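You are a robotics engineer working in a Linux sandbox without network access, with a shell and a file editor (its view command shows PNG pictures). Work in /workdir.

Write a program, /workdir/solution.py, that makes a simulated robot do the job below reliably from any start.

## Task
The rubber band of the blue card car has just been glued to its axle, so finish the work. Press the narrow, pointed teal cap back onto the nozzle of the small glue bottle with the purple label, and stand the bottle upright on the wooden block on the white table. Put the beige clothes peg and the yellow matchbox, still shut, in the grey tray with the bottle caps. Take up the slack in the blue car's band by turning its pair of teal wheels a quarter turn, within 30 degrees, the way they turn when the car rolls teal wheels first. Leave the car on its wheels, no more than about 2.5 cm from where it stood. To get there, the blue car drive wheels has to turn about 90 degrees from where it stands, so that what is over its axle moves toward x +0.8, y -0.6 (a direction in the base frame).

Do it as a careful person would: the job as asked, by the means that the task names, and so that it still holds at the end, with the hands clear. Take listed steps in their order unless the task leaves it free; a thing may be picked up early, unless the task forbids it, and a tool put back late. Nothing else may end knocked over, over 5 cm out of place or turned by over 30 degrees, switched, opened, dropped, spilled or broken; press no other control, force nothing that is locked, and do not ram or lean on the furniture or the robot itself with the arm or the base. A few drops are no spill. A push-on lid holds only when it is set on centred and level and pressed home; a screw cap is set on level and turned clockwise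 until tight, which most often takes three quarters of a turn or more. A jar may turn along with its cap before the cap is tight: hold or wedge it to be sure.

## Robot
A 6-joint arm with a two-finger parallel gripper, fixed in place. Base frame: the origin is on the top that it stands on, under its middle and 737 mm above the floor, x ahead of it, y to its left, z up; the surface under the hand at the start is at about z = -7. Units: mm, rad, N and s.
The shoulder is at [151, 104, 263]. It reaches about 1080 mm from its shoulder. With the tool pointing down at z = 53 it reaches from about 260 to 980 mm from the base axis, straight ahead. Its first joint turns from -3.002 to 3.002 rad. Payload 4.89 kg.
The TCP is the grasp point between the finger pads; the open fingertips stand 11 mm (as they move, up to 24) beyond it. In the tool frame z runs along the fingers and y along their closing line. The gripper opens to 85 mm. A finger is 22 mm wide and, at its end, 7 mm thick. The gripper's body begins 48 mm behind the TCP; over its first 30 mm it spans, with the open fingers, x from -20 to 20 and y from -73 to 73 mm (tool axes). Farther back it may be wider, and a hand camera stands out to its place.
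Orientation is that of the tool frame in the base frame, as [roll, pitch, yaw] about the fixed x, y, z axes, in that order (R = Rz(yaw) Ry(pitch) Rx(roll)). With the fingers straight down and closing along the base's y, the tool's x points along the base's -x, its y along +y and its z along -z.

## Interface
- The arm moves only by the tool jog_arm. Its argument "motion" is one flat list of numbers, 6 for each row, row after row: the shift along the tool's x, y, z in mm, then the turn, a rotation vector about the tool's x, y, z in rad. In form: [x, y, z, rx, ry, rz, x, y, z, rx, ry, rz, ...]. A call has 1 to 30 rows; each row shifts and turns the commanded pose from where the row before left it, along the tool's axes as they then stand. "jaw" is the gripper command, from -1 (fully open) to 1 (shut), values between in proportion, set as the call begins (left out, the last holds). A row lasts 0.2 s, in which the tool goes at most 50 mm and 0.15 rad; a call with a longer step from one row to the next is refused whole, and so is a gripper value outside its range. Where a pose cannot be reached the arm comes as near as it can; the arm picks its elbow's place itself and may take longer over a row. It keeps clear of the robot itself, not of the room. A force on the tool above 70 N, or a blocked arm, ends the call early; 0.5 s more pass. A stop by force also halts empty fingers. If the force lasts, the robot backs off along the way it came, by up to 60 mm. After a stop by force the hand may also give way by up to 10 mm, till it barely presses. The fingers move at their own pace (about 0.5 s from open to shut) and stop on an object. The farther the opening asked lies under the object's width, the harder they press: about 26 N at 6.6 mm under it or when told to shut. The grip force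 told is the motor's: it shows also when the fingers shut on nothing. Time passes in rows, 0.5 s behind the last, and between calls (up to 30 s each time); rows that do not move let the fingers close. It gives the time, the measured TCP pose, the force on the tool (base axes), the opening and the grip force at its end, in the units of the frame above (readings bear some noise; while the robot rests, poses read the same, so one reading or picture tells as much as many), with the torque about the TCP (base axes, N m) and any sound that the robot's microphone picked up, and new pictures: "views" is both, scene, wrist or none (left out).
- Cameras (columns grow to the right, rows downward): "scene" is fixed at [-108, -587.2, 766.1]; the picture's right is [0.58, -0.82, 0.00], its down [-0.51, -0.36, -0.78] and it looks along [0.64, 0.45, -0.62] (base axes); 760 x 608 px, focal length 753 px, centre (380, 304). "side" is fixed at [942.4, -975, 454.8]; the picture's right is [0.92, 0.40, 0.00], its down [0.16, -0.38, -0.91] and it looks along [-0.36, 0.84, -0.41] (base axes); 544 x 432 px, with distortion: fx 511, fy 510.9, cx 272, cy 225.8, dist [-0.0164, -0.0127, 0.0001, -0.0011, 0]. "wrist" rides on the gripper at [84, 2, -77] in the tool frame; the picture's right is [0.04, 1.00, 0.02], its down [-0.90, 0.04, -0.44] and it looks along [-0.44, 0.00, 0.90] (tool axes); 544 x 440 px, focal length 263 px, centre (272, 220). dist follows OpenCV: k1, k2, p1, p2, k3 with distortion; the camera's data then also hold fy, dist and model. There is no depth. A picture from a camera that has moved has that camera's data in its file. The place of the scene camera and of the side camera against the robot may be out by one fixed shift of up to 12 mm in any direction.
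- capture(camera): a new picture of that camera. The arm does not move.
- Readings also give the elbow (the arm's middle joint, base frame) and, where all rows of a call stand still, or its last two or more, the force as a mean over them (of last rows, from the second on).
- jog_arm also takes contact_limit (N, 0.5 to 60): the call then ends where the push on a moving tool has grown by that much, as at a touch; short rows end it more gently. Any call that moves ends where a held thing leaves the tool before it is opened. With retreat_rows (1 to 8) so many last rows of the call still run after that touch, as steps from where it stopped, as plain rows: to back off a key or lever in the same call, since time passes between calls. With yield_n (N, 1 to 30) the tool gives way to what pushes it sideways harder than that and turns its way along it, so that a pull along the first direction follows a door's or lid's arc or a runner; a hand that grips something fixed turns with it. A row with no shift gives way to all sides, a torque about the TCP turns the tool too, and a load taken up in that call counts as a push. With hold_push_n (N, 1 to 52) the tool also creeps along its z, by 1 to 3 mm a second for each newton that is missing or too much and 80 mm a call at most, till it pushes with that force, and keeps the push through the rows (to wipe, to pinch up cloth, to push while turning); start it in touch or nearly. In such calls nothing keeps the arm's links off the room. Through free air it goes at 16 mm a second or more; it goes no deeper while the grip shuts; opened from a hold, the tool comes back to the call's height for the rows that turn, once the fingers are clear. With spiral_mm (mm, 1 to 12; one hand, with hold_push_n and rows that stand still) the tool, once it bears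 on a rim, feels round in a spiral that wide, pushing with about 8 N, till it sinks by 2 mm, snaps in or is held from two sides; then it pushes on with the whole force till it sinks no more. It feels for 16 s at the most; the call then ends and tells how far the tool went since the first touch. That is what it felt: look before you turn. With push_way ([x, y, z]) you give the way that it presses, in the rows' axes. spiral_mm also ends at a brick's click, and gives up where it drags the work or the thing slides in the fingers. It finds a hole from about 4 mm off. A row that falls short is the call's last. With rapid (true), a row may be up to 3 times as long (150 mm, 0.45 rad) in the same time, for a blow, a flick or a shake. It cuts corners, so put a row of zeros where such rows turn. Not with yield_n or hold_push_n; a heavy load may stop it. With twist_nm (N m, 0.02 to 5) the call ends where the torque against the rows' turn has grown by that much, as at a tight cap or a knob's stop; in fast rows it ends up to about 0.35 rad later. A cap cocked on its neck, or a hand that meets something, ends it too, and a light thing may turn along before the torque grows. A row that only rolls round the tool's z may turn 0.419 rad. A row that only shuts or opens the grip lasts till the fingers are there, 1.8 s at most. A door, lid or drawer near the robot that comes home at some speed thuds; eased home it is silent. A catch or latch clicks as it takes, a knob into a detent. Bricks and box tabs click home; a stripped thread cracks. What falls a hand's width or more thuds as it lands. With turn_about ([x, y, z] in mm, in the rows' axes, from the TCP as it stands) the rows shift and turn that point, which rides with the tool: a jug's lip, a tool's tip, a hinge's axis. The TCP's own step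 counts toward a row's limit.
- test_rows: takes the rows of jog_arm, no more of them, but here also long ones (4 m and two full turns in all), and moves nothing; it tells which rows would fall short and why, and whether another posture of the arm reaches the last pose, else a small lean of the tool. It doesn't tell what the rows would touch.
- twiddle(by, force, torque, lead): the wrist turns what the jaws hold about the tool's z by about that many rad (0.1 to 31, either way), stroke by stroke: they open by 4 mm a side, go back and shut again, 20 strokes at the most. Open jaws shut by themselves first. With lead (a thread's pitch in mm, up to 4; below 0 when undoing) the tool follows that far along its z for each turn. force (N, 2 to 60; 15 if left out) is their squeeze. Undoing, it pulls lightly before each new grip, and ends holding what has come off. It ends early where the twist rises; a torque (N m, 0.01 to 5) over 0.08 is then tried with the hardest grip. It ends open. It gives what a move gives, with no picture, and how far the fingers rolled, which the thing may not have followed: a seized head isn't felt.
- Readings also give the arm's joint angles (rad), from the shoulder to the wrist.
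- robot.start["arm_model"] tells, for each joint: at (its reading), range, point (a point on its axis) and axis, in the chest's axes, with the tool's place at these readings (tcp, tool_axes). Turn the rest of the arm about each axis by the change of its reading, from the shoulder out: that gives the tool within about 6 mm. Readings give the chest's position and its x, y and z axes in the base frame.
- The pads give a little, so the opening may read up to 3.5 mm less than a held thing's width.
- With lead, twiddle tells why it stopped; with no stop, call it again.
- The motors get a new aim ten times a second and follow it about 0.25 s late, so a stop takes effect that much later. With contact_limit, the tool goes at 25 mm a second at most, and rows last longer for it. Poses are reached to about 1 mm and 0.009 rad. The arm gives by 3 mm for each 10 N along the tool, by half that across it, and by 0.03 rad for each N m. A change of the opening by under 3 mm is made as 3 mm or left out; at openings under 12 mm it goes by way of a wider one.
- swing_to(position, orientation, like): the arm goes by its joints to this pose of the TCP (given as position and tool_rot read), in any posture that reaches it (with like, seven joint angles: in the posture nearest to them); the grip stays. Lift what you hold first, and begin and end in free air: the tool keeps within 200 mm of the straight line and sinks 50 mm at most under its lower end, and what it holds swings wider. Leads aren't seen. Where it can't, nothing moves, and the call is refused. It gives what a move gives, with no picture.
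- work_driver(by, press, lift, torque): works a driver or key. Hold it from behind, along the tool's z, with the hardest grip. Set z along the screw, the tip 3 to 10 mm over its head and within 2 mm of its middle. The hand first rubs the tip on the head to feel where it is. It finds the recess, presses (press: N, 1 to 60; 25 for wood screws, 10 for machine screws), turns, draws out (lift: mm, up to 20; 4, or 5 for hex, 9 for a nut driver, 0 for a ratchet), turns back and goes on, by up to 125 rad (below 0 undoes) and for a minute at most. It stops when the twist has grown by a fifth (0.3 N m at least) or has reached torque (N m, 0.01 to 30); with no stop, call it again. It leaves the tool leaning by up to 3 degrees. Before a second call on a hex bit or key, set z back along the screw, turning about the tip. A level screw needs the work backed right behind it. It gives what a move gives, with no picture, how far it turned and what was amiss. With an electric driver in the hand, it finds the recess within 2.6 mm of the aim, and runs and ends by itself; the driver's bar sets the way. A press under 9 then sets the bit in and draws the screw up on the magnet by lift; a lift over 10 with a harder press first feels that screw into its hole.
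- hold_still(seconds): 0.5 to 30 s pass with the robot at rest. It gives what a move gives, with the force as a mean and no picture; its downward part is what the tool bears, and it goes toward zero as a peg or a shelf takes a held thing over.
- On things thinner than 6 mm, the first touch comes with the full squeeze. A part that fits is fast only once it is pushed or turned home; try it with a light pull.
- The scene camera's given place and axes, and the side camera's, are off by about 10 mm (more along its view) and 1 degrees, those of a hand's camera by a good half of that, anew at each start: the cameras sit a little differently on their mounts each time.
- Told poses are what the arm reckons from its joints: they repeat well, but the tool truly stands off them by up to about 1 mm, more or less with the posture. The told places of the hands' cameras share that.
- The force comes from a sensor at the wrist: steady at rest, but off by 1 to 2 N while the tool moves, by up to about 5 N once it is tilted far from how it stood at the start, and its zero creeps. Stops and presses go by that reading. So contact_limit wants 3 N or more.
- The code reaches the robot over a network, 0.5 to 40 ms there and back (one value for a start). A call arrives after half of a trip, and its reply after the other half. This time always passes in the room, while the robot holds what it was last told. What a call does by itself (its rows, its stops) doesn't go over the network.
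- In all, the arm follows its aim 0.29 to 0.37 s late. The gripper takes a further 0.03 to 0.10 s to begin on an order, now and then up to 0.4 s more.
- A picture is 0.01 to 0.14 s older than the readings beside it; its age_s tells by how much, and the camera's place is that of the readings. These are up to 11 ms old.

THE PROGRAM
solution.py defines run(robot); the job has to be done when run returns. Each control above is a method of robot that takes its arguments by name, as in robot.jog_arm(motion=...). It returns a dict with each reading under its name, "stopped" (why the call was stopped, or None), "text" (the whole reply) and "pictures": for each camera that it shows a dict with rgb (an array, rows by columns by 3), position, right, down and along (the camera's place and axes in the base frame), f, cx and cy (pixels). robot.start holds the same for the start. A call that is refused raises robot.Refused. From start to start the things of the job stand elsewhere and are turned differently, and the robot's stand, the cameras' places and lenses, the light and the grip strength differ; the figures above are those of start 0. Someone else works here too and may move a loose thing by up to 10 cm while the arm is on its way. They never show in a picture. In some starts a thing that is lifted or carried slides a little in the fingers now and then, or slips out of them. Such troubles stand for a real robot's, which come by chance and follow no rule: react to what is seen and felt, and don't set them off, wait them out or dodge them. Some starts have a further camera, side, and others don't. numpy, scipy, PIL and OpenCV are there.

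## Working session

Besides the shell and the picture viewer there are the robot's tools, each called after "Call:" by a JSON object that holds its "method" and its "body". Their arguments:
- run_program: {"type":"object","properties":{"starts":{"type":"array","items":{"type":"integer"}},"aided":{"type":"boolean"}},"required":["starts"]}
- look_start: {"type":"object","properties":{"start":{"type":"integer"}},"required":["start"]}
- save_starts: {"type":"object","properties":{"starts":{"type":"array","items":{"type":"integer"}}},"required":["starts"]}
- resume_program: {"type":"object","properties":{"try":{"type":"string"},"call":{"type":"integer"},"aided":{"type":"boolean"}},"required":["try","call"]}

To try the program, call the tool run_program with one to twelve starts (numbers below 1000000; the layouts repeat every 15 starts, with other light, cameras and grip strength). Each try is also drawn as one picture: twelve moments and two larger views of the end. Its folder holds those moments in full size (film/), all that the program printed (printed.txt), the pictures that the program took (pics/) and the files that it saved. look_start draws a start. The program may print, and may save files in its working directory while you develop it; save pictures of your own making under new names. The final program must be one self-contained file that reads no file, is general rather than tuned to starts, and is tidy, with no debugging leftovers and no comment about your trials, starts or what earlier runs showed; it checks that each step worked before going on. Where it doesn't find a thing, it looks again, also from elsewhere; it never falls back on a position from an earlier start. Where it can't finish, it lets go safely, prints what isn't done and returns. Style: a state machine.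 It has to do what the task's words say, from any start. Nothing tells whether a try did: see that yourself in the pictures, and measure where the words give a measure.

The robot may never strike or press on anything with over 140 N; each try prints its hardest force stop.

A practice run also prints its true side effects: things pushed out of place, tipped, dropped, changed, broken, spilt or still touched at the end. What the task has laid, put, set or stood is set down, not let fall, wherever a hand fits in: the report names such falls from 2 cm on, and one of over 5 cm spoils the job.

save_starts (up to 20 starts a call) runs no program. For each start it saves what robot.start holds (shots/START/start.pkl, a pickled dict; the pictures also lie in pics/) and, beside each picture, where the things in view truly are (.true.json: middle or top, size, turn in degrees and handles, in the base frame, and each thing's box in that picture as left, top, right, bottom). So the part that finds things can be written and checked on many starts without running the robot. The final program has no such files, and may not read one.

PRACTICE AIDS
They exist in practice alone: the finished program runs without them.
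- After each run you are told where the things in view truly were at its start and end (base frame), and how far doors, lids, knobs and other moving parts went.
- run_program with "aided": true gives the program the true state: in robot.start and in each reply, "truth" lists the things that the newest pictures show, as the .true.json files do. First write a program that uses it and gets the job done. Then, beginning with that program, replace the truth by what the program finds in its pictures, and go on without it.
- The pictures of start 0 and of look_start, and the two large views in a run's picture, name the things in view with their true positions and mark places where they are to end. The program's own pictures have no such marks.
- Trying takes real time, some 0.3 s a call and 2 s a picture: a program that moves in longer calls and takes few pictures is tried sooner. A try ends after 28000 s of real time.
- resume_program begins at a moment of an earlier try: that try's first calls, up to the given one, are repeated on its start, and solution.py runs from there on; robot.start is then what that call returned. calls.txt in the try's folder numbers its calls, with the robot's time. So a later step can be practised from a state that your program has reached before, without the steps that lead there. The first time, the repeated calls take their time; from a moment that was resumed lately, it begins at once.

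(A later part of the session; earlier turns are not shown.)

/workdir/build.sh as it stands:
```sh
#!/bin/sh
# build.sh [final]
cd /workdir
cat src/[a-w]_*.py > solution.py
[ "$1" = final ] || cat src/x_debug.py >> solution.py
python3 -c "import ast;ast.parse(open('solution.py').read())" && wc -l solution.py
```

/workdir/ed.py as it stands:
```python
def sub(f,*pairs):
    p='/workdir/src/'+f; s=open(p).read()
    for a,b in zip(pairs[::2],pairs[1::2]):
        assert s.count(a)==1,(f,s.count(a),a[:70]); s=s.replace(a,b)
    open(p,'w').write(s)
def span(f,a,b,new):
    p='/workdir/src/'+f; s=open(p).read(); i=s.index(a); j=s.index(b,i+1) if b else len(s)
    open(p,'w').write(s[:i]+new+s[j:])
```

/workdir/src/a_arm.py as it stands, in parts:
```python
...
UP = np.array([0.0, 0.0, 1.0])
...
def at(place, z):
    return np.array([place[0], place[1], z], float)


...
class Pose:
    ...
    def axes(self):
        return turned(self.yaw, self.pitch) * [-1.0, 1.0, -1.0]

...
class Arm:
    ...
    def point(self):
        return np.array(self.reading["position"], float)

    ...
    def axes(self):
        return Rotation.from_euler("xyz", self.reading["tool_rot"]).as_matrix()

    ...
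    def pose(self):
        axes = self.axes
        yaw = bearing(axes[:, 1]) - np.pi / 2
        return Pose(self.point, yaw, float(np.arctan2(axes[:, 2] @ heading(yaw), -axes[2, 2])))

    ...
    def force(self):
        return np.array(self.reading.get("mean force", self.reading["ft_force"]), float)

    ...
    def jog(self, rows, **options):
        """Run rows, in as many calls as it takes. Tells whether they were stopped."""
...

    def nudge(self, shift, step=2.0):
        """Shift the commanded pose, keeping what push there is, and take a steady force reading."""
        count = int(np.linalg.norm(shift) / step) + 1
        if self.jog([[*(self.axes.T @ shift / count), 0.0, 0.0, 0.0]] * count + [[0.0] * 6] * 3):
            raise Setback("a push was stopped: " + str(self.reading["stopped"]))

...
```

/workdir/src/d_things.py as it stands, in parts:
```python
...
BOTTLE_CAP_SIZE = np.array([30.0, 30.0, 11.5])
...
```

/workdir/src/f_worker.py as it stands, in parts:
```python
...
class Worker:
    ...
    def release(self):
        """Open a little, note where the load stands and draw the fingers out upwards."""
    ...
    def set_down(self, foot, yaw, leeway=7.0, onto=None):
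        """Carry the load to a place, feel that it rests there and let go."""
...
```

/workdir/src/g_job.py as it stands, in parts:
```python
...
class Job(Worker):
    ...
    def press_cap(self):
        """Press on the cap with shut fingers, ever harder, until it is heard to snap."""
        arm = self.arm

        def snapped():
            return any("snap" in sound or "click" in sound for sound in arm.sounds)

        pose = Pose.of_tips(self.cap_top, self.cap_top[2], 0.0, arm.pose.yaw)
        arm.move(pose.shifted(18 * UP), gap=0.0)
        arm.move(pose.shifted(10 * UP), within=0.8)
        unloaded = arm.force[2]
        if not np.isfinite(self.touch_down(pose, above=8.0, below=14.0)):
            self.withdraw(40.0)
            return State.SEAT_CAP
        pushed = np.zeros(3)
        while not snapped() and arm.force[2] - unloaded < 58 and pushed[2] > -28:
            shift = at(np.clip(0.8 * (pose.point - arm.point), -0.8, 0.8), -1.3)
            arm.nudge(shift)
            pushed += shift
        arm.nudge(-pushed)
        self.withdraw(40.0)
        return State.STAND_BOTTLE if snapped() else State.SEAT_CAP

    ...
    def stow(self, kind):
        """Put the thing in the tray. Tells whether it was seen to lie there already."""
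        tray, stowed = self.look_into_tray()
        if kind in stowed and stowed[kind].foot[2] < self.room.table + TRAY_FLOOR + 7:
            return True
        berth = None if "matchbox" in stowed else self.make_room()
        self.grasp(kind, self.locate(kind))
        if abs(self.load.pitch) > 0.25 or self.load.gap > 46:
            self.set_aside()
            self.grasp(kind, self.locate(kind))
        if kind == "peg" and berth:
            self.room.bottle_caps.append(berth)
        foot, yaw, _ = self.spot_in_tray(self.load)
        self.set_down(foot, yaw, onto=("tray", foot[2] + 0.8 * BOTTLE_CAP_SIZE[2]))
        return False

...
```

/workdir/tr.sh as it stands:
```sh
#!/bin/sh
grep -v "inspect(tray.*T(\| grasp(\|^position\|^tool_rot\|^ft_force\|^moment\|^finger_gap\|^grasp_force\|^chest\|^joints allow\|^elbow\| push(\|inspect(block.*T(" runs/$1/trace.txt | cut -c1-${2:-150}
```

```bash
cd /workdir && cat > /tmp/e.py <<'EOF'
import sys; sys.path.insert(0,'/workdir')
from ed import *
sub('a_arm.py',
'''    def nudge(self, shift, step=2.0):
        """Shift the commanded pose, keeping what push there is, and take a steady force reading."""
        count = int(np.linalg.norm(shift) / step) + 1
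        if self.jog([[*(self.axes.T @ shift / count), 0.0, 0.0, 0.0]] * count + [[0.0] * 6] * 3):
''','''    def nudge(self, shift, turn=np.zeros(3), step=2.0):
        """Change the commanded pose, keeping what push there is, and take a steady force reading."""
        count = int(np.linalg.norm(shift) / step) + 1
        if self.jog([np.r_[shift @ self.axes, turn @ self.axes] / count] * count + [[0.0] * 6] * 3):
''')
sub('g_job.py',
'''        pushed = np.zeros(3)
        while not snapped() and arm.force[2] - unloaded < 58 and pushed[2] > -28:
            shift = at(np.clip(0.8 * (pose.point - arm.point), -0.8, 0.8), -1.3)
''','''        pushed, lowest = np.zeros(3), arm.point[2] - 11
        while not snapped() and arm.force[2] - unloaded < 56 and pushed[2] > -40 and arm.point[2] > lowest:
            shift = at(np.clip(0.8 * (pose.point - arm.point), -0.8, 0.8), -2.5)
''',
'''        self.set_down(foot, yaw, onto=("tray", foot[2] + 0.8 * BOTTLE_CAP_SIZE[2]))
''','''        self.set_down(foot, yaw, leeway=12.5, onto=("tray", foot[2] + 0.8 * BOTTLE_CAP_SIZE[2]))
''')
EOF
python3 /tmp/e.py; grep -n "set_down(" src/*.py; tail -22 runs/016_start39/jogs.txt | cut -c1-140
```

```text
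src/f_worker.py:305:    def set_down(self, foot, yaw, leeway=7.0, onto=None):
src/f_worker.py:335:                return self.set_down(place, yaw, leeway=22.0)
src/g_job.py:184:        self.set_down(at(block.foot, block.top), self.arm.outward(block.foot), leeway=16.0, onto=("block", block.top))
src/g_job.py:274:        self.set_down(foot, yaw, leeway=12.5, onto=("tray", foot[2] + 0.8 * BOTTLE_CAP_SIZE[2]))
#225 t450.6 p[257.2,420.9,59.7] r[-3.14,-0.003,-0.606] F[0.4,0.8,-0.6] M[-0.08,0.07,0.0] g42.4 0.0  
#226 t454.0 p[286.1,394.7,193.8] r[3.137,0.051,-1.548] F[0.0,1.0,-0.2] M[-0.11,0.0,0.0] g85.3 0.1  
#228 t457.1 p[273.8,396.4,193.7] r[-3.142,0.049,-2.543] F[0.44,0.72,0.17] M[-0.08,0.08,0.01] g85.3 0.1  
#230 t462.8 p[407.8,-38.7,161.0] r[-3.142,0.002,2.082] F[0.25,0.37,0.06] M[-0.12,0.03,0.02] g85.3 0.1  
#232 t467.1 p[417.4,-26.8,161.3] r[-3.141,0.0,-2.4] F[-0.08,0.41,-0.12] M[-0.02,-0.03,0.02] g85.3 0.0  
#234 t471.3 p[413.6,-32.7,61.5] r[3.138,-0.002,2.477] F[0.2,0.7,0.3] M[-0.07,0.02,0.02] g57.2 0.1  
#236 t472.4 p[414.4,-32.8,52.0] r[-3.138,0.002,2.477] F[0.6,0.8,0.3] M[-0.08,0.1,0.01] g57.2 0.0  
#237 t474.0 p[414.5,-33.7,29.8] r[3.14,-0.004,2.485] F[0.9,0.8,0.4] M[-0.11,0.14,0.03] g57.2 0.0  
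#238 t475.1 p[413.7,-32.0,29.8] r[-3.134,0.0,2.475] F[0.3,1.5,-0.2] M[-0.19,0.05,0.02] g57.2 0.0  
#239 t476.1 p[414.3,-33.6,29.7] r[3.136,0.005,2.484] F[0.1,1.0,-0.2] M[-0.13,0.02,0.02] g57.2 0.1  
#240 t477.4 p[414.3,-33.6,29.6] r[3.136,0.005,2.484] F[0.15,1.17,-0.2] M[-0.15,0.04,0.01] g50.5 0.0  
#241 t478.6 p[414.3,-33.6,29.6] r[3.136,0.005,2.484] F[0.14,1.19,-0.2] M[-0.15,0.04,0.02] g43.2 0.0  
#242 t479.9 p[414.3,-33.6,29.8] r[3.136,0.005,2.484] F[0.08,1.07,0.27] M[-0.15,0.02,0.02] g40.0 24.6  
#243 t481.5 p[414.6,-33.7,29.8] r[3.136,0.007,2.486] F[0.25,1.15,6.05] M[-0.15,-0.02,0.03] g40.0 24.9  
#244 t483.0 p[414.6,-33.7,29.7] r[3.136,0.007,2.484] F[0.09,0.8,4.98] M[-0.19,-0.07,0.02] g40.0 25.0  
#245 t484.4 p[414.7,-33.8,29.7] r[3.136,0.009,2.484] F[0.11,0.81,4.26] M[-0.11,0.01,-0.02] g40.0 24.6  
#246 t488.7 p[430.5,-46.3,29.9] r[3.136,0.007,2.484] F[-0.02,0.88,4.39] M[-0.11,-0.05,0.02] g40.0 24.7  
#247 t490.4 p[430.3,-46.1,30.0] r[3.136,0.007,2.484] F[-0.16,0.7,0.33] M[-0.07,0.0,0.01] g55.9 0.1  
#248 t492.0 p[431.1,-46.5,56.5] r[3.14,0.0,2.484] F[0.1,0.7,0.3] M[-0.09,0.03,0.01] g55.9 0.0  
#249 t494.4 p[425.5,-51.0,161.2] r[3.14,0.0,2.074] F[0.1,0.9,-0.6] M[-0.11,0.02,0.0] g84.8 0.1  
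#251 t498.7 p[434.6,-39.8,160.2] r[-3.14,-0.004,-2.412] F[0.2,0.33,-0.17] M[0.0,0.04,0.03] g84.8 0.1  
#253 t500.3 p[434.3,-39.8,170.4] r[-3.14,-0.004,-2.412] F[0.5,1.2,-0.4] M[-0.16,0.07,0.01] g84.8 0.2  
```

```bash
cd /workdir && grep -n "def nudge" -A5 src/a_arm.py && grep -n "lowest = np.zeros" src/g_job.py; cat > /tmp/e.py <<'EOF'
import sys; sys.path.insert(0,'/workdir')
from ed import *
sub('g_job.py',
'''        unloaded = arm.force[2]
        for _ in range(3):
            arm.nudge(np.clip(0.25 * (arm.force[2] - unloaded - 4.5), -1.5, 1.5) * UP)
        arm.nudge(remaining * forward, step=1.5)
        self.release()
''','''        unloaded, onto_drive_wheels = arm.force[2], 0.02 * np.cross(UP, forward)
        arm.nudge(0.7 * UP, onto_drive_wheels)
        for _ in range(3):
            arm.nudge(np.clip(0.25 * (arm.force[2] - unloaded - 4.5), -1.5, 1.5) * UP)
        arm.nudge(remaining * forward, step=1.5)
        arm.nudge(0.3 * UP, -onto_drive_wheels)
        self.release()
''')
sub('f_worker.py','def set_down(self, foot, yaw, leeway=7.0, onto=None):','def set_down(self, foot, yaw, leeway, onto=None):')
EOF
python3 /tmp/e.py && ./build.sh
```

```text
214:    def nudge(self, shift, turn=np.zeros(3), step=2.0):
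215-        """Change the commanded pose, keeping what push there is, and take a steady force reading."""
216-        count = int(np.linalg.norm(shift) / step) + 1
217-        if self.jog([np.r_[shift @ self.axes, turn @ self.axes] / count] * count + [[0.0] * 6] * 3):
218-            raise Setback("a push was stopped: " + str(self.reading["stopped"]))
219-
169:        pushed, lowest = np.zeros(3), arm.point[2] - 11
1685 solution.py
```

Call:
{"method": "run_program", "body": {"starts": [210,212,213,215,221,216,218,219]}}

```text
start 210: the program ran to its end; ended at 550 s after 280 calls; force stops 0; side effects: none; picture: runs/017_start210/film.png
truly, at the start (base frame, mm): instant glue bottle middle [530.0, -457.0, 26.0], turned 66.0 degrees; wooden block top top [600.0, -426.0, 15.0], turned -34.0 degrees; beige clothes peg middle [948.0, -374.0, -2.0], turned -146.0 degrees; cap tray middle [427.0, 400.0, 3.0], turned 137.0 degrees; matchbox middle [696.0, -196.0, 1.0], turned -161.0 degrees; blue car drive wheels middle [524.0, -103.0, 7.0], turned to -0.0 degrees (shut 0.0, open 360.0); instant glue cap middle [386.0, -262.0, 7.0], turned -79.0 degrees; matchstick middle [553.0, -302.0, -6.0], turned -59.0 degrees; wooden block middle [600.0, -426.0, 4.0], turned -40.0 degrees; rubber band middle [511.0, -88.0, 10.0]; matchstick middle [663.0, -267.0, -6.0], turned -66.0 degrees; rubber band car middle [492.0, -79.0, 10.0], turned -40.0 degrees; blue car front wheels middle [460.0, -56.0, 8.0], turned to -0.0 degrees (shut 0.0, open 360.0); matchstick middle [695.0, -274.0, -6.0], turned -25.0 degrees; matchbox tray middle [696.0, -196.0, -2.0], slid to 0.0 (shut 0.0, open 42.0)
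truly, at the end (base frame, mm): instant glue bottle middle [600.0, -426.0, 47.0], turned 121.0 degrees; wooden block top top [600.0, -426.0, 15.0], turned -34.0 degrees; beige clothes peg middle [447.0, 381.0, 2.0], turned -50.0 degrees; cap tray middle [427.0, 400.0, 3.0], turned 137.0 degrees; matchbox middle [392.0, 430.0, 4.0], turned -110.0 degrees; blue car drive wheels middle [541.0, -115.0, 7.0], turned to 88.9 degrees (shut 0.0, open 360.0); rubber band car middle [509.0, -92.0, 10.0], turned -39.0 degrees; rubber band middle [528.0, -101.0, 10.0]; blue car front wheels middle [477.0, -68.0, 8.0], turned to 0.3 degrees (shut 0.0, open 360.0); pierced orange bottle cap middle [467.0, 122.0, -1.0], turned -87.0 degrees; matchstick middle [553.0, -302.0, -6.0], turned -59.0 degrees; rubber band middle [752.0, -91.0, -6.0]; matchstick middle [663.0, -267.0, -6.0], turned -66.0 degrees; matchstick end middle [564.0, -319.0, -6.0], turned -59.0 degrees; wheel and axle middle [390.0, 127.0, 25.0], turned -40.0 degrees; pierced green bottle cap middle [519.0, 167.0, -1.0], turned -56.0 degrees
truly, parts that move: blue car drive wheels turns from 0 (shut) to 360 (open) degrees: -0 at the start, -0.4 to 90.5 on the way, 88.9 at the end; blue car front wheels turns from 0 (shut) to 360 (open) degrees: -0 at the start, -0 to 0.4 on the way, 0.3 at the end; matchbox tray slides from 0 (shut) to 42 (open) mm: 0 at the start, 0 to 0 on the way, 0 at the end; jaw of the beige clothes peg turns from 0 (shut) to 20 (open) degrees: -0 at the start, -0 to 0.6 on the way, -0 at the end; glue gun switch slides from 0 (shut) to 12 (open) mm: 0 at the start, 0 to 0 on the way, 0 at the end; glue gun trigger slides from 0 (shut) to 11 (open) mm: -0 at the start, -0 to -0 on the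 way, -0 at the end; jaw of the red clothes peg turns from 0 (shut) to 20 (open) degrees: -0 at the start, -0 to -0 on the way, -0 at the end; yellow car front wheels turns from 0 (shut) to 360 (open) degrees: -0 at the start, -0 to -0 on the way, -0 at the end
#154 Could not put the peg in the tray: the fingers did not get the peg
#280 The job is done.
#280 cpu 87 pics 65

start 212: the program ran to its end; ended at 419 s after 210 calls; force stops 0; side effects: none; picture: runs/017_start212/film.png
truly, at the start (base frame, mm): instant glue bottle middle [330.0, -398.0, 26.0], turned 92.0 degrees; wooden block top top [631.0, -528.0, 14.0], turned -36.0 degrees; beige clothes peg middle [620.0, -383.0, -2.0], turned 19.0 degrees; cap tray middle [487.0, 292.0, 3.0], turned -37.0 degrees; matchbox middle [655.0, -252.0, 1.0], turned 122.0 degrees; blue car drive wheels middle [572.0, -209.0, 7.0], turned to -0.0 degrees (shut 0.0, open 360.0); blue car front wheels middle [512.0, -160.0, 8.0], turned to -0.0 degrees (shut 0.0, open 360.0); rubber band car middle [542.0, -184.0, 9.0], turned -42.0 degrees; rubber band middle [560.0, -194.0, 10.0]; card offcut middle [313.0, -62.0, -6.0], turned 79.0 degrees; instant glue cap middle [437.0, -358.0, 7.0], turned -95.0 degrees; wheel and axle middle [452.0, 22.0, 25.0], turned -42.0 degrees; pierced orange bottle cap middle [546.0, 17.0, -1.0], turned -89.0 degrees; card offcut middle [280.0, 2.0, -6.0], turned -118.0 degrees; matchbox tray middle [655.0, -252.0, -2.0], slid to 0.0 (shut 0.0, open 41.0); reed sleeve middle [394.0, 66.0, -4.0], turned -115.0 degrees
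truly, at the end (base frame, mm): instant glue bottle middle [630.0, -527.0, 46.0], turned 107.0 degrees; wooden block top top [631.0, -528.0, 14.0], turned -36.0 degrees; beige clothes peg middle [463.0, 309.0, 2.0], turned 134.0 degrees; cap tray middle [488.0, 292.0, 3.0], turned -37.0 degrees; matchbox middle [511.0, 268.0, 5.0], turned -97.0 degrees; blue car drive wheels middle [588.0, -223.0, 7.0], turned to 92.1 degrees (shut 0.0, open 360.0); rubber band car middle [558.0, -199.0, 9.0], turned -42.0 degrees; rubber band middle [576.0, -208.0, 10.0]; blue car front wheels middle [528.0, -174.0, 8.0], turned to 1.0 degrees (shut 0.0, open 360.0); pierced orange bottle cap middle [546.0, 17.0, -1.0], turned -89.0 degrees; rubber band middle [795.0, -208.0, -6.0]; wheel and axle middle [452.0, 22.0, 25.0], turned -42.0 degrees; matchstick middle [664.0, -423.0, -5.0], turned 0.0 degrees; matchstick middle [768.0, -359.0, -5.0], turned -62.0 degrees; matchstick middle [660.0, -443.0, -5.0], turned -27.0 degrees; pierced green bottle cap middle [566.0, 70.0, -1.0], turned 15.0 degrees
truly, parts that move: blue car drive wheels turns from 0 (shut) to 360 (open) degrees: -0 at the start, -3.9 to 92.1 on the way, 92.1 at the end; blue car front wheels turns from 0 (shut) to 360 (open) degrees: -0 at the start, -0.1 to 1.4 on the way, 1 at the end; matchbox tray slides from 0 (shut) to 41 (open) mm: 0 at the start, 0 to 0 on the way, 0 at the end; jaw of the beige clothes peg turns from 0 (shut) to 20 (open) degrees: -0 at the start, -0 to 1.7 on the way, -0 at the end
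#210 The job is done.
#210 cpu 63 pics 53

start 213: the program ran to its end; ended at 478 s after 231 calls; force stops 0; side effects: none; picture: runs/017_start213/film.png
truly, at the start (base frame, mm): instant glue bottle middle [591.0, -150.0, 33.0], turned 2.0 degrees; wooden block top top [961.0, -50.0, 21.0], turned 0.0 degrees; beige clothes peg middle [1012.0, 411.0, 2.0], turned -53.0 degrees; cap tray middle [277.0, 581.0, 8.0], turned -16.0 degrees; matchbox middle [820.0, 264.0, 5.0], turned 58.0 degrees; blue car drive wheels middle [692.0, 201.0, 13.0], turned to -0.0 degrees (shut 0.0, open 360.0); wheel and axle middle [423.0, 405.0, 32.0], turned 24.0 degrees; wheel and axle middle [426.0, 330.0, 32.0], turned -6.0 degrees; pierced orange bottle cap middle [508.0, 380.0, 3.0], turned -5.0 degrees; pierced green bottle cap middle [500.0, 455.0, 3.0], turned 86.0 degrees; reed sleeve middle [347.0, 361.0, 0.0], turned 89.0 degrees; short card strip middle [340.0, 411.0, -2.0], turned 5.0 degrees; short card strip middle [343.0, 453.0, -2.0], turned -9.0 degrees; reed sleeve middle [343.0, 331.0, 0.0], turned 10.0 degrees; bottle cap middle [329.0, 532.0, 8.0], turned 144.0 degrees; long card strip middle [282.0, 420.0, -2.0], turned 5.0 degrees
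truly, at the end (base frame, mm): instant glue bottle middle [962.0, -50.0, 57.0], turned 19.0 degrees; wooden block top top [961.0, -50.0, 21.0], turned 0.0 degrees; beige clothes peg middle [247.0, 587.0, 7.0], turned 157.0 degrees; cap tray middle [277.0, 581.0, 8.0], turned -16.0 degrees; matchbox middle [318.0, 574.0, 9.0], turned 156.0 degrees; blue car drive wheels middle [713.0, 199.0, 13.0], turned to 78.4 degrees (shut 0.0, open 360.0); rubber band car middle [668.0, 201.0, 15.0], turned -6.0 degrees; rubber band middle [691.0, 204.0, 15.0]; blue car front wheels middle [624.0, 203.0, 13.0], turned to 0.2 degrees (shut 0.0, open 360.0); matchstick middle [846.0, 130.0, -2.0], turned 66.0 degrees; matchstick end middle [855.0, 150.0, -2.0], turned 66.0 degrees; pierced orange bottle cap middle [508.0, 380.0, 3.0], turned -5.0 degrees; rubber band middle [895.0, 353.0, -2.0]; wheel and axle middle [426.0, 330.0, 32.0], turned -6.0 degrees; matchstick middle [946.0, 206.0, -2.0], turned -67.0 degrees; card offcut middle [392.0, 222.0, -2.0], turned 126.0 degrees
truly, parts that move: blue car drive wheels turns from 0 (shut) to 360 (open) degrees: -0 at the start, -3.4 to 78.4 on the way, 78.4 at the end; blue car front wheels turns from 0 (shut) to 360 (open) degrees: -0 at the start, -0.2 to 0.2 on the way, 0.2 at the end; matchbox tray slides from 0 (shut) to 47 (open) mm: 0 at the start, 0 to 0 on the way, 0 at the end; yellow car front wheels turns from 0 (shut) to 360 (open) degrees: -0 at the start, -0 to -0 on the way, -0 at the end; jaw of the beige clothes peg turns from 0 (shut) to 20 (open) degrees: -0 at the start, -0 to -0 on the way, -0 at the end; yellow car drive wheels turns from 0 (shut) to 360 (open) degrees: -0 at the start, -0 to -0 on the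 way, -0 at the end; glue gun switch slides from 0 (shut) to 14 (open) mm: 0 at the start, 0 to 0 on the way, 0 at the end; glue gun trigger slides from 0 (shut) to 12 (open) mm: -0 at the start, -0 to -0 on the way, -0 at the end
#231 The job is done.
#231 cpu 79 pics 56

start 215: the program ran to its end; ended at 425 s after 216 calls; force stops 0; side effects: none; picture: runs/017_start215/film.png
truly, at the start (base frame, mm): instant glue bottle middle [661.0, -112.0, 31.0], turned 93.0 degrees; wooden block top top [801.0, -35.0, 20.0], turned 1.0 degrees; beige clothes peg middle [751.0, 49.0, 5.0], turned -174.0 degrees; cap tray middle [194.0, 519.0, 9.0], turned -14.0 degrees; matchbox middle [964.0, 144.0, 7.0], turned -43.0 degrees; blue car drive wheels middle [565.0, 179.0, 13.0], turned to 0.0 degrees (shut 0.0, open 360.0); pierced orange bottle cap middle [408.0, 333.0, 5.0], turned 42.0 degrees; blue car front wheels middle [488.0, 181.0, 14.0], turned to 0.0 degrees (shut 0.0, open 360.0); rubber band car middle [526.0, 180.0, 15.0], turned -5.0 degrees; wheel and axle middle [332.0, 286.0, 30.0], turned -5.0 degrees; rubber band middle [546.0, 183.0, 16.0]; pierced green bottle cap middle [386.0, 390.0, 5.0], turned 21.0 degrees; wheel and axle middle [328.0, 352.0, 30.0], turned 25.0 degrees; card offcut middle [290.0, 212.0, 1.0], turned 52.0 degrees; card offcut middle [277.0, 237.0, 1.0], turned 87.0 degrees; reed sleeve middle [263.0, 313.0, 2.0], turned -104.0 degrees
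truly, at the end (base frame, mm): instant glue bottle middle [802.0, -34.0, 52.0], turned 112.0 degrees; wooden block top top [801.0, -35.0, 20.0], turned 1.0 degrees; beige clothes peg middle [165.0, 531.0, 8.0], turned -111.0 degrees; cap tray middle [195.0, 521.0, 9.0], turned -13.0 degrees; matchbox middle [223.0, 513.0, 10.0], turned 70.0 degrees; blue car drive wheels middle [586.0, 176.0, 13.0], turned to 93.3 degrees (shut 0.0, open 360.0); rubber band car middle [547.0, 177.0, 15.0], turned -5.0 degrees; rubber band middle [567.0, 181.0, 16.0]; blue car front wheels middle [509.0, 179.0, 14.0], turned to -1.3 degrees (shut 0.0, open 360.0); matchstick middle [718.0, 145.0, 1.0], turned 49.0 degrees; matchstick middle [731.0, 136.0, 1.0], turned -6.0 degrees; pierced orange bottle cap middle [408.0, 333.0, 5.0], turned 42.0 degrees; matchstick middle [762.0, 193.0, 1.0], turned -43.0 degrees; rubber band middle [738.0, 313.0, 0.0]; wheel and axle middle [332.0, 286.0, 30.0], turned -5.0 degrees; pierced green bottle cap middle [386.0, 390.0, 5.0], turned 21.0 degrees
truly, parts that move: blue car drive wheels turns from 0 (shut) to 360 (open) degrees: 0 at the start, -1.3 to 93.7 on the way, 93.3 at the end; blue car front wheels turns from 0 (shut) to 360 (open) degrees: 0 at the start, -1.3 to 0 on the way, -1.3 at the end; jaw of the beige clothes peg turns from 0 (shut) to 20 (open) degrees: -0 at the start, -0 to -0 on the way, -0 at the end; matchbox tray slides from 0 (shut) to 41 (open) mm: 0 at the start, 0 to 0 on the way, 0 at the end; glue gun trigger slides from 0 (shut) to 10 (open) mm: -0 at the start, -0 to -0 on the way, -0 at the end; jaw of the red clothes peg turns from 0 (shut) to 20 (open) degrees: -0 at the start, -0 to -0 on the way,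 -0 at the end; glue gun switch slides from 0 (shut) to 12 (open) mm: 0 at the start, 0 to 0 on the way, 0 at the end
#216 The job is done.
#216 cpu 64 pics 53

start 221: the program ran to its end; ended at 492 s after 233 calls; force stops 0; side effects: none; picture: runs/017_start221/film.png
truly, at the start (base frame, mm): instant glue bottle middle [535.0, 107.0, 30.0], turned 133.0 degrees; wooden block top top [924.0, 6.0, 18.0], turned 2.0 degrees; beige clothes peg middle [918.0, 259.0, 0.0], turned -147.0 degrees; cap tray middle [262.0, 633.0, 5.0], turned -9.0 degrees; matchbox middle [900.0, 338.0, 2.0], turned -95.0 degrees; blue car drive wheels middle [650.0, 244.0, 10.0], turned to -0.0 degrees (shut 0.0, open 360.0); instant glue cap middle [636.0, 20.0, 10.0], turned 52.0 degrees
truly, at the end (base frame, mm): instant glue bottle middle [924.0, 5.0, 53.0], turned 124.0 degrees; wooden block top top [924.0, 6.0, 18.0], turned 2.0 degrees; beige clothes peg middle [224.0, 632.0, 2.0], turned -106.0 degrees; cap tray middle [262.0, 633.0, 5.0], turned -9.0 degrees; matchbox middle [294.0, 624.0, 7.0], turned 179.0 degrees; blue car drive wheels middle [672.0, 243.0, 10.0], turned to 85.1 degrees (shut 0.0, open 360.0); rubber band car middle [628.0, 243.0, 12.0], turned -4.0 degrees; rubber band middle [650.0, 247.0, 12.0]; blue car front wheels middle [585.0, 244.0, 10.0], turned to 2.2 degrees (shut 0.0, open 360.0); matchstick middle [810.0, 191.0, -4.0], turned 55.0 degrees; matchstick end middle [823.0, 208.0, -4.0], turned 55.0 degrees; pierced orange bottle cap middle [465.0, 417.0, 0.0], turned -3.0 degrees; matchstick middle [827.0, 99.0, -4.0], turned -70.0 degrees; rubber band middle [844.0, 401.0, -5.0]; matchstick middle [886.0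, 152.0, -4.0], turned 38.0 degrees; wheel and axle middle [383.0, 361.0, 29.0], turned -4.0 degrees
truly, parts that move: blue car drive wheels turns from 0 (shut) to 360 (open) degrees: -0 at the start, -0.5 to 85.1 on the way, 85.1 at the end; blue car front wheels turns from 0 (shut) to 360 (open) degrees: -0 at the start, -0 to 2.2 on the way, 2.2 at the end; jaw of the beige clothes peg turns from 0 (shut) to 20 (open) degrees: -0 at the start, -0 to 1.9 on the way, -0 at the end; matchbox tray slides from 0 (shut) to 46 (open) mm: 0 at the start, 0 to 0 on the way, 0 at the end; glue gun switch slides from 0 (shut) to 14 (open) mm: 0 at the start, 0 to 0 on the way, 0 at the end; glue gun trigger slides from 0 (shut) to 12 (open) mm: -0 at the start, -0 to -0 on the way, -0 at the end; yellow car front wheels turns from 0 (shut) to 360 (open) degrees: -0 at the start, -0 to -0 on the way, -0 at the end
#146 Could not put the peg in the tray:  row 26: the held thing left the tool
#233 The job is done.
#233 cpu 91 pics 60

start 216: the program ran to its end; ended at 451 s after 215 calls; force stops 0; side effects: none; picture: runs/017_start216/film.png
truly, at the start (base frame, mm): instant glue bottle middle [466.0, -95.0, 28.0], turned -95.0 degrees; wooden block top top [805.0, -6.0, 16.0], turned 2.0 degrees; beige clothes peg middle [856.0, 406.0, -2.0], turned 60.0 degrees; cap tray middle [79.0, 580.0, 3.0], turned 172.0 degrees; matchbox middle [988.0, 147.0, 1.0], turned -138.0 degrees; blue car drive wheels middle [538.0, 231.0, 8.0], turned to 0.0 degrees (shut 0.0, open 360.0); blue car front wheels middle [452.0, 232.0, 9.0], turned to 0.0 degrees (shut 0.0, open 360.0); rubber band car middle [494.0, 231.0, 10.0], turned -4.0 degrees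; pierced orange bottle cap middle [348.0, 407.0, -1.0], turned -28.0 degrees; wheel and axle middle [276.0, 349.0, 27.0], turned -4.0 degrees; pierced green bottle cap middle [351.0, 473.0, -1.0], turned -14.0 degrees; wheel and axle middle [271.0, 422.0, 27.0], turned 26.0 degrees; reed sleeve middle [196.0, 348.0, -4.0], turned 94.0 degrees; reed sleeve middle [198.0, 378.0, -4.0], turned 79.0 degrees; card offcut middle [202.0, 228.0, -6.0], turned 61.0 degrees; short card strip middle [206.0, 437.0, -6.0], turned -6.0 degrees
truly, at the end (base frame, mm): instant glue bottle middle [804.0, -6.0, 51.0], turned -76.0 degrees; wooden block top top [805.0, -6.0, 16.0], turned 2.0 degrees; beige clothes peg middle [46.0, 578.0, 2.0], turned 155.0 degrees; cap tray middle [79.0, 580.0, 3.0], turned 172.0 degrees; matchbox middle [115.0, 571.0, 5.0], turned -9.0 degrees; blue car drive wheels middle [558.0, 229.0, 8.0], turned to 82.0 degrees (shut 0.0, open 360.0); rubber band car middle [515.0, 229.0, 10.0], turned -5.0 degrees; rubber band middle [538.0, 233.0, 11.0]; blue car front wheels middle [473.0, 231.0, 9.0], turned to -1.7 degrees (shut 0.0, open 360.0); matchstick middle [708.0, 227.0, -6.0], turned 35.0 degrees; matchstick middle [690.0, 136.0, -6.0], turned -10.0 degrees; pierced orange bottle cap middle [348.0, 407.0, -1.0], turned -28.0 degrees; matchstick middle [763.0, 176.0, -6.0], turned -85.0 degrees; wheel and axle middle [276.0, 349.0, 27.0], turned -4.0 degrees; rubber band middle [731.0, 383.0, -6.0]; matchstick end middle [765.0, 155.0, -6.0], turned -85.0 degrees
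truly, parts that move: blue car drive wheels turns from 0 (shut) to 360 (open) degrees: 0 at the start, -0.4 to 83 on the way, 82 at the end; blue car front wheels turns from 0 (shut) to 360 (open) degrees: 0 at the start, -1.7 to 0 on the way, -1.7 at the end; matchbox tray slides from 0 (shut) to 46 (open) mm: 0 at the start, 0 to 0 on the way, 0 at the end; jaw of the beige clothes peg turns from 0 (shut) to 20 (open) degrees: -0 at the start, -0 to 1.8 on the way, -0 at the end; yellow car front wheels turns from 0 (shut) to 360 (open) degrees: -0 at the start, -0 to -0 on the way, -0 at the end; glue gun switch slides from 0 (shut) to 13 (open) mm: 0 at the start, 0 to 0 on the way, 0 at the end; yellow car drive wheels turns from 0 (shut) to 360 (open) degrees: -0 at the start, -0 to -0 on the way, -0 at the end; glue gun trigger slides from 0 (shut) to 11 (open) mm: -0 at the start, -0 to -0 on the way, -0 at the end
#215 The job is done.
#215 cpu 77 pics 53

start 218: the program ran to its end; ended at 435 s after 214 calls; force stops 0; side effects: none; picture: runs/017_start218/film.png
truly, at the start (base frame, mm): instant glue bottle middle [683.0, -105.0, 34.0], turned 8.0 degrees; wooden block top top [901.0, 56.0, 22.0], turned 4.0 degrees; beige clothes peg middle [755.0, 283.0, 5.0], turned 114.0 degrees; cap tray middle [273.0, 630.0, 10.0], turned -4.0 degrees; matchbox middle [900.0, 195.0, 7.0], turned -135.0 degrees; blue car drive wheels middle [626.0, 279.0, 14.0], turned to 0.0 degrees (shut 0.0, open 360.0); card offcut middle [317.0, 214.0, 0.0], turned 54.0 degrees; blue car front wheels middle [541.0, 277.0, 15.0], turned to 0.0 degrees (shut 0.0, open 360.0); rubber band car middle [583.0, 278.0, 17.0], turned -2.0 degrees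; wheel and axle middle [362.0, 386.0, 33.0], turned -2.0 degrees; card offcut middle [260.0, 330.0, 0.0], turned 63.0 degrees; rubber band middle [605.0, 283.0, 17.0]; card offcut middle [227.0, 303.0, 0.0], turned 20.0 degrees; reed sleeve middle [282.0, 381.0, 2.0], turned 103.0 degrees; reed sleeve middle [283.0, 411.0, 2.0], turned -87.0 degrees; instant glue cap middle [621.0, 71.0, 14.0], turned -58.0 degrees
truly, at the end (base frame, mm): instant glue bottle middle [902.0, 56.0, 57.0], turned 19.0 degrees; wooden block top top [901.0, 56.0, 22.0], turned 4.0 degrees; beige clothes peg middle [305.0, 635.0, 9.0], turned -12.0 degrees; cap tray middle [273.0, 630.0, 10.0], turned -4.0 degrees; matchbox middle [235.0, 634.0, 11.0], turned -4.0 degrees; blue car drive wheels middle [648.0, 279.0, 14.0], turned to 85.1 degrees (shut 0.0, open 360.0); rubber band car middle [605.0, 278.0, 17.0], turned -2.0 degrees; rubber band middle [627.0, 282.0, 17.0]; blue car front wheels middle [563.0, 277.0, 15.0], turned to 2.3 degrees (shut 0.0, open 360.0); matchstick middle [810.0, 195.0, 1.0], turned -13.0 degrees; matchstick middle [825.0, 227.0, 1.0], turned -47.0 degrees; pierced orange bottle cap middle [445.0, 439.0, 5.0], turned -5.0 degrees; matchstick middle [837.0, 233.0, 1.0], turned -14.0 degrees; rubber band middle [811.0, 439.0, 0.0]; wheel and axle middle [362.0, 386.0, 33.0], turned -2.0 degrees; pierced green bottle cap middle [427.0, 511.0, 5.0], turned 63.0 degrees
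truly, parts that move: blue car drive wheels turns from 0 (shut) to 360 (open) degrees: 0 at the start, -1.2 to 85.5 on the way, 85.1 at the end; blue car front wheels turns from 0 (shut) to 360 (open) degrees: 0 at the start, 0 to 2.7 on the way, 2.3 at the end; jaw of the beige clothes peg turns from 0 (shut) to 20 (open) degrees: -0 at the start, -0 to -0 on the way, -0 at the end; matchbox tray slides from 0 (shut) to 45 (open) mm: 0 at the start, 0 to 0 on the way, 0 at the end
#214 The job is done.
#214 cpu 76 pics 53

start 219: the program ran to its end; ended at 559 s after 287 calls; force stops 0; side effects: none; picture: runs/017_start219/film.png
truly, at the start (base frame, mm): instant glue bottle middle [418.0, -420.0, 32.0], turned 46.0 degrees; wooden block top top [523.0, -370.0, 21.0], turned -32.0 degrees; beige clothes peg middle [628.0, -260.0, 5.0], turned -108.0 degrees; cap tray middle [282.0, 407.0, 9.0], turned 145.0 degrees; matchbox middle [491.0, -140.0, 7.0], turned -103.0 degrees; blue car drive wheels middle [441.0, -52.0, 14.0], turned to -0.0 degrees (shut 0.0, open 360.0); rubber band middle [428.0, -38.0, 16.0]; rubber band car middle [409.0, -30.0, 16.0], turned -38.0 degrees; matchbox tray middle [491.0, -140.0, 5.0], slid to 0.0 (shut 0.0, open 42.0); blue car front wheels middle [377.0, -7.0, 14.0], turned to -0.0 degrees (shut 0.0, open 360.0); matchstick middle [502.0, -195.0, 1.0], turned -8.0 degrees; instant glue cap middle [309.0, -214.0, 14.0], turned -37.0 degrees; matchstick middle [540.0, -256.0, 1.0], turned -74.0 degrees; matchstick middle [583.0, -217.0, 1.0], turned -47.0 degrees; jaw of the beige clothes peg middle [619.0, -260.0, 5.0], turned to -0.0 degrees (shut 0.0, open 20.0); rubber band middle [666.0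, -35.0, 1.0]
truly, at the end (base frame, mm): instant glue bottle middle [523.0, -369.0, 53.0], turned 53.0 degrees; wooden block top top [523.0, -370.0, 21.0], turned -32.0 degrees; beige clothes peg middle [255.0, 417.0, 9.0], turned 130.0 degrees; cap tray middle [282.0, 407.0, 9.0], turned 145.0 degrees; matchbox middle [313.0, 386.0, 11.0], turned 32.0 degrees; blue car drive wheels middle [457.0, -66.0, 14.0], turned to 89.4 degrees (shut 0.0, open 360.0); rubber band car middle [425.0, -43.0, 16.0], turned -39.0 degrees; rubber band middle [444.0, -51.0, 16.0]; blue car front wheels middle [394.0, -20.0, 14.0], turned to 57.3 degrees (shut 0.0, open 360.0); matchstick middle [502.0, -195.0, 1.0], turned -8.0 degrees; pierced orange bottle cap middle [396.0, 171.0, 5.0], turned -76.0 degrees; matchstick middle [583.0, -217.0, 1.0], turned -47.0 degrees; rubber band middle [666.0, -35.0, 1.0]; matchstick middle [540.0, -256.0, 1.0], turned -74.0 degrees; wheel and axle middle [303.0, 172.0, 31.0], turned -38.0 degrees; pierced green bottle cap middle [425.0, 231.0, 5.0], turned -50.0 degrees
truly, parts that move: blue car drive wheels turns from 0 (shut) to 360 (open) degrees: -0 at the start, -3.7 to 89.4 on the way, 89.4 at the end; matchbox tray slides from 0 (shut) to 42 (open) mm: 0 at the start, 0 to 0 on the way, 0 at the end; blue car front wheels turns from 0 (shut) to 360 (open) degrees: -0 at the start, -0.2 to 58.8 on the way, 57.3 at the end; jaw of the beige clothes peg turns from 0 (shut) to 20 (open) degrees: -0 at the start, -0 to -0 on the way, -0 at the end
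#53 Could not set the cap on the nozzle:  row 7: the held thing left the tool
#82 Could not set the cap on the nozzle:  row 9: the held thing left the tool
#287 The job is done.
#287 cpu 72 pics 74
```

```bash
cd /workdir && ./tr.sh 017_start219 170 | head -48; ./tr.sh 017_start210 170 | sed -n 14,40p
```

```text
[0 #0] survey()
  [46|10] touch_down(P([472.2  60.4  20.3] y-10 p0.00)) -> 3.50 at [472.3  61.2  23.8] F[0.2 0.5 1.3] g0.0 
  [49|10] feel_table() -> -0.50
[74 #32] seat_cap()
  [96|18] inspect(bottle, [ 434.1 -415.8   -0.5]) -> T([ 419.  -420.3   -0.5] y0 s0.958 m0.60 w21.1)
  [104|20] inspect(cap, [ 309.4 -213.1   -0.5]) -> T([ 309.2 -213.7   -0.5] y0 s0.936 m0.55 w15.0)
  [104|20] plan_grasp -> (P([ 309.2 -213.7   27.6] y-60 p-0.00), 34.97, 14.97)
MOVE P([ 461.8 -360.4   62.4] y-64 p-0.00) P([ 408.5 -308.4   56.4] y-62 p0.00) t: 117.5
joint angles: [-1.014, 0.422, 0.0, 2.265, 2.688, 1.576, 0.075]
stopped in row 7: the held thing left the tool; the commanded pose is now the measured one
Could not set the cap on the nozzle: a move was stopped: stopped in row 7: the held thing left the tool; the commanded pose is now the measured one
[118 #53] let_go()
[121 #55] seat_cap()
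  [135|25] inspect(bottle, [ 419.  -420.3   -0.5]) -> T([ 419.3 -420.3   -0.5] y0 s0.959 m0.57 w21.1)
  [142|27] inspect(cap, [ 408.5 -308.2   -0.5]) -> T([ 340.8 -249.2   -0.5] y0 s0.950 m0.52 w15.2)
  [148|29] inspect(cap, [ 340.8 -249.2   -0.5]) -> T([ 341.  -249.3   -0.5] y0 s0.940 m0.57 w15.0)
  [148|29] plan_grasp -> (P([ 341.  -249.3   27.6] y-60 p-0.00), 35.04, 15.04)
MOVE P([ 462.  -360.2   61.6] y-63 p0.00) P([ 461.9 -360.7   62.1] y-63 p-0.00) t: 164.2
mean force: [0.5, 0.41, -0.04]
joint angles: [-0.981, 0.517, 0.0, 2.047, 2.562, 1.574, 0.129]
stopped in row 9: the held thing left the tool; the commanded pose is now the measured one
Could not set the cap on the nozzle: a move was stopped: stopped in row 9: the held thing left the tool; the commanded pose is now the measured one
[164 #82] let_go()
[168 #84] seat_cap()
  [182|34] inspect(bottle, [ 419.3 -420.3   -0.5]) -> T([ 419.  -420.2   -0.5] y0 s0.944 m0.77 w20.8)
  [189|36] inspect(cap, [ 461.7 -360.6   -0.5]) -> T([ 453.9 -332.    -0.6] y126 s0.937 m0.63 FALLEN w15.0)
  [189|36] plan_grasp -> (P([ 446.4 -321.6   28.4] y-54 p0.42), 33.00, 15.00)
  [200 #104] set_aside()
    [210|37] touch_down(P([ 438.2 -222.    26.1] y-54 p-1.15)) -> 0.94 at [ 438.5 -221.7   27. ] F[-0.8  1.1  2.5] g13.1 
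  [222|39] inspect(cap, [ 425.8 -204.3    0.4]) -> T([ 426.3 -204.7   -0.5] y0 s0.938 m0.58 w15.0)
  [222|39] plan_grasp -> (P([ 426.3 -204.7   27.6] y-45 p-0.00), 35.01, 15.01)
  [246|41] touch_down(P([ 418.9 -420.1   68.1] y-64 p-0.00)) -> 7.16 at [ 419.3 -420.3   75.3] F[-0.4  0.4  0.5] g14.4 
[257|41] touch_down(P([ 419.  -420.2   98.8] y-64 p0.00)) -> -5.16 at [ 418.8 -420.4   93.6] F[0.1 0.8 0.6] g0.0 
[270|41] press_cap() -> State.STAND_BOTTLE at [ 419.2 -420.4  134.4] F[-0.1  0.6  0. ] g0.0 ['heard: snap']
[270 #142] stand_bottle()
  [284|45] inspect(bottle, [ 419.  -420.2   -0.5]) -> T([ 418.9 -419.7   -0.5] y0 s0.958 m0.70 w21.1)
  [284|45] plan_grasp -> (P([ 418.9 -419.7   37.4] y-60 p-0.00), 41.08, 21.08)
  [307|47] touch_down(P([ 523.9 -368.5   57.9] y-52 p0.01)) -> 0.29 at [ 523.8 -368.8   58.2] F[0.6 0.  0.7] g20.5 
[311 #167] stand_bottle()
  [325|51] inspect(bottle, [ 524.1 -369.2   20.4]) -> T([ 524.2 -368.8   21. ] y0 s0.913 m1.07 w20.1)
[325 #175] stow(peg)
  [335|53] spot_in_tray(L(matchbox g34.8)) -> ([303.7 387.9   3.5], 0.83, -1.70)
  [389|55] spot_in_tray(L(matchbox g35.0)) -> ([301.8 386.8   3.5], 0.83, 6.50)
  [407|57] inspect(peg, [ 614.7 -238.4   -0.5]) -> T([ 624.4 -258.2   -0.5] y-107 s0.950 m0.80 w14.4)
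  [407|57] plan_grasp -> (P([ 622.9 -263.    26.3] y-107 p-0.00), 32.44, 14.44)
  [421|58] spot_in_tray(L(peg g15.4)) -> ([256.8 421.3   3.5], 2.27, 3.10)
  [444|59] touch_down(P([253.7 425.1  30.5] y130 p-0.00)) -> -0.43 at [253.3 425.6  30.1] F[0.3 0.5 0.2] g14.7 
[446 #231] stow(peg)
  [186|26] touch_down(P([ 600.  -425.8   52.7] y-49 p0.00)) -> 0.26 at [ 600.  -426.3   53. ] F[-0.2 -0.1  1.4] g21.3 
[189 #93] stand_bottle()
  [202|30] inspect(bottle, [ 599.5 -425.7   14.3]) -> T([ 599.3 -426.    14.5] y0 s0.938 m0.77 w20.6)
[202 #101] stow(peg)
  [214|32] spot_in_tray(L(matchbox g35.4)) -> ([402.9 419.5  -3. ], 0.70, -1.50)
  [266|34] spot_in_tray(L(matchbox g35.4)) -> ([406.6 419.7  -3. ], 0.69, 5.29)
  [284|36] inspect(peg, [ 927.9 -376.3   -7. ]) -> T([ 945.4 -369.7   -7. ] y-146 s0.954 m0.76 w14.5)
  [284|36] plan_grasp -> (P([ 919.4 -377.9   22.3] y-23 p0.40), 70.11, 14.51)
Could not put the peg in the tray: the fingers did not get the peg
[303 #154] let_go()
[306 #155] stow(peg)
  [318|39] spot_in_tray(L(matchbox g35.4)) -> ([406.  419.9  -3. ], 0.70, 5.10)
  [336|41] inspect(peg, [ 945.4 -369.7   -7. ]) -> T([ 971.6 -402.2   -7.1] y-168 s0.949 m0.80 w14.4)
  [342|43] inspect(peg, [ 971.6 -402.2   -7.1]) -> T([ 971.4 -402.2   -7. ] y-169 s0.952 m0.74 w14.5)
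  [342|43] plan_grasp -> (P([ 946.2 -399.3   21.9] y-23 p0.60), 41.58, 14.46)
  [354 #178] set_aside()
    [363|44] touch_down(P([ 774.6 -357.3   22.4] y-23 p0.61)) -> 0.09 at [ 774.4 -357.1   22.5] F[0.6 2.5 0.8] g13.2 
  [373|46] inspect(peg, [ 796.1 -366.4   -6.9]) -> T([ 801.  -368.9   -7. ] y155 s0.968 m0.58 w14.7)
  [373|46] plan_grasp -> (P([ 796.5 -366.8   19.9] y-25 p-0.00), 32.72, 14.72)
  [383|47] spot_in_tray(L(peg g14.7)) -> ([443.5 377.9  -3. ], 2.27, 2.50)
  [402|48] touch_down(P([446.5 374.3  23.4] y130 p-0.00)) -> 4.39 at [446.8 373.9  27.8] F[ 0.1 -0.4  1.7] g14.7 
[405 #205] stow(peg)
[411 #209] stow(matchbox)
  [417|52] spot_in_tray(L(matchbox g35.6)) -> ([394.3 422.   -3. ], 0.31, 2.50)
  [450|54] spot_in_tray(L(matchbox g35.8)) -> ([394.5 421.8  -3. ], 2.40, 4.50)
  [467|56] inspect(matchbox, [ 694.5 -194.4   -7. ]) -> T([ 695.6 -195.3   -7.1] y19 s0.960 m0.75 w35.5)
  [467|56] plan_grasp -> (P([ 695.6 -195.3   18.8] y19 p-0.00), 53.53, 35.53)
```

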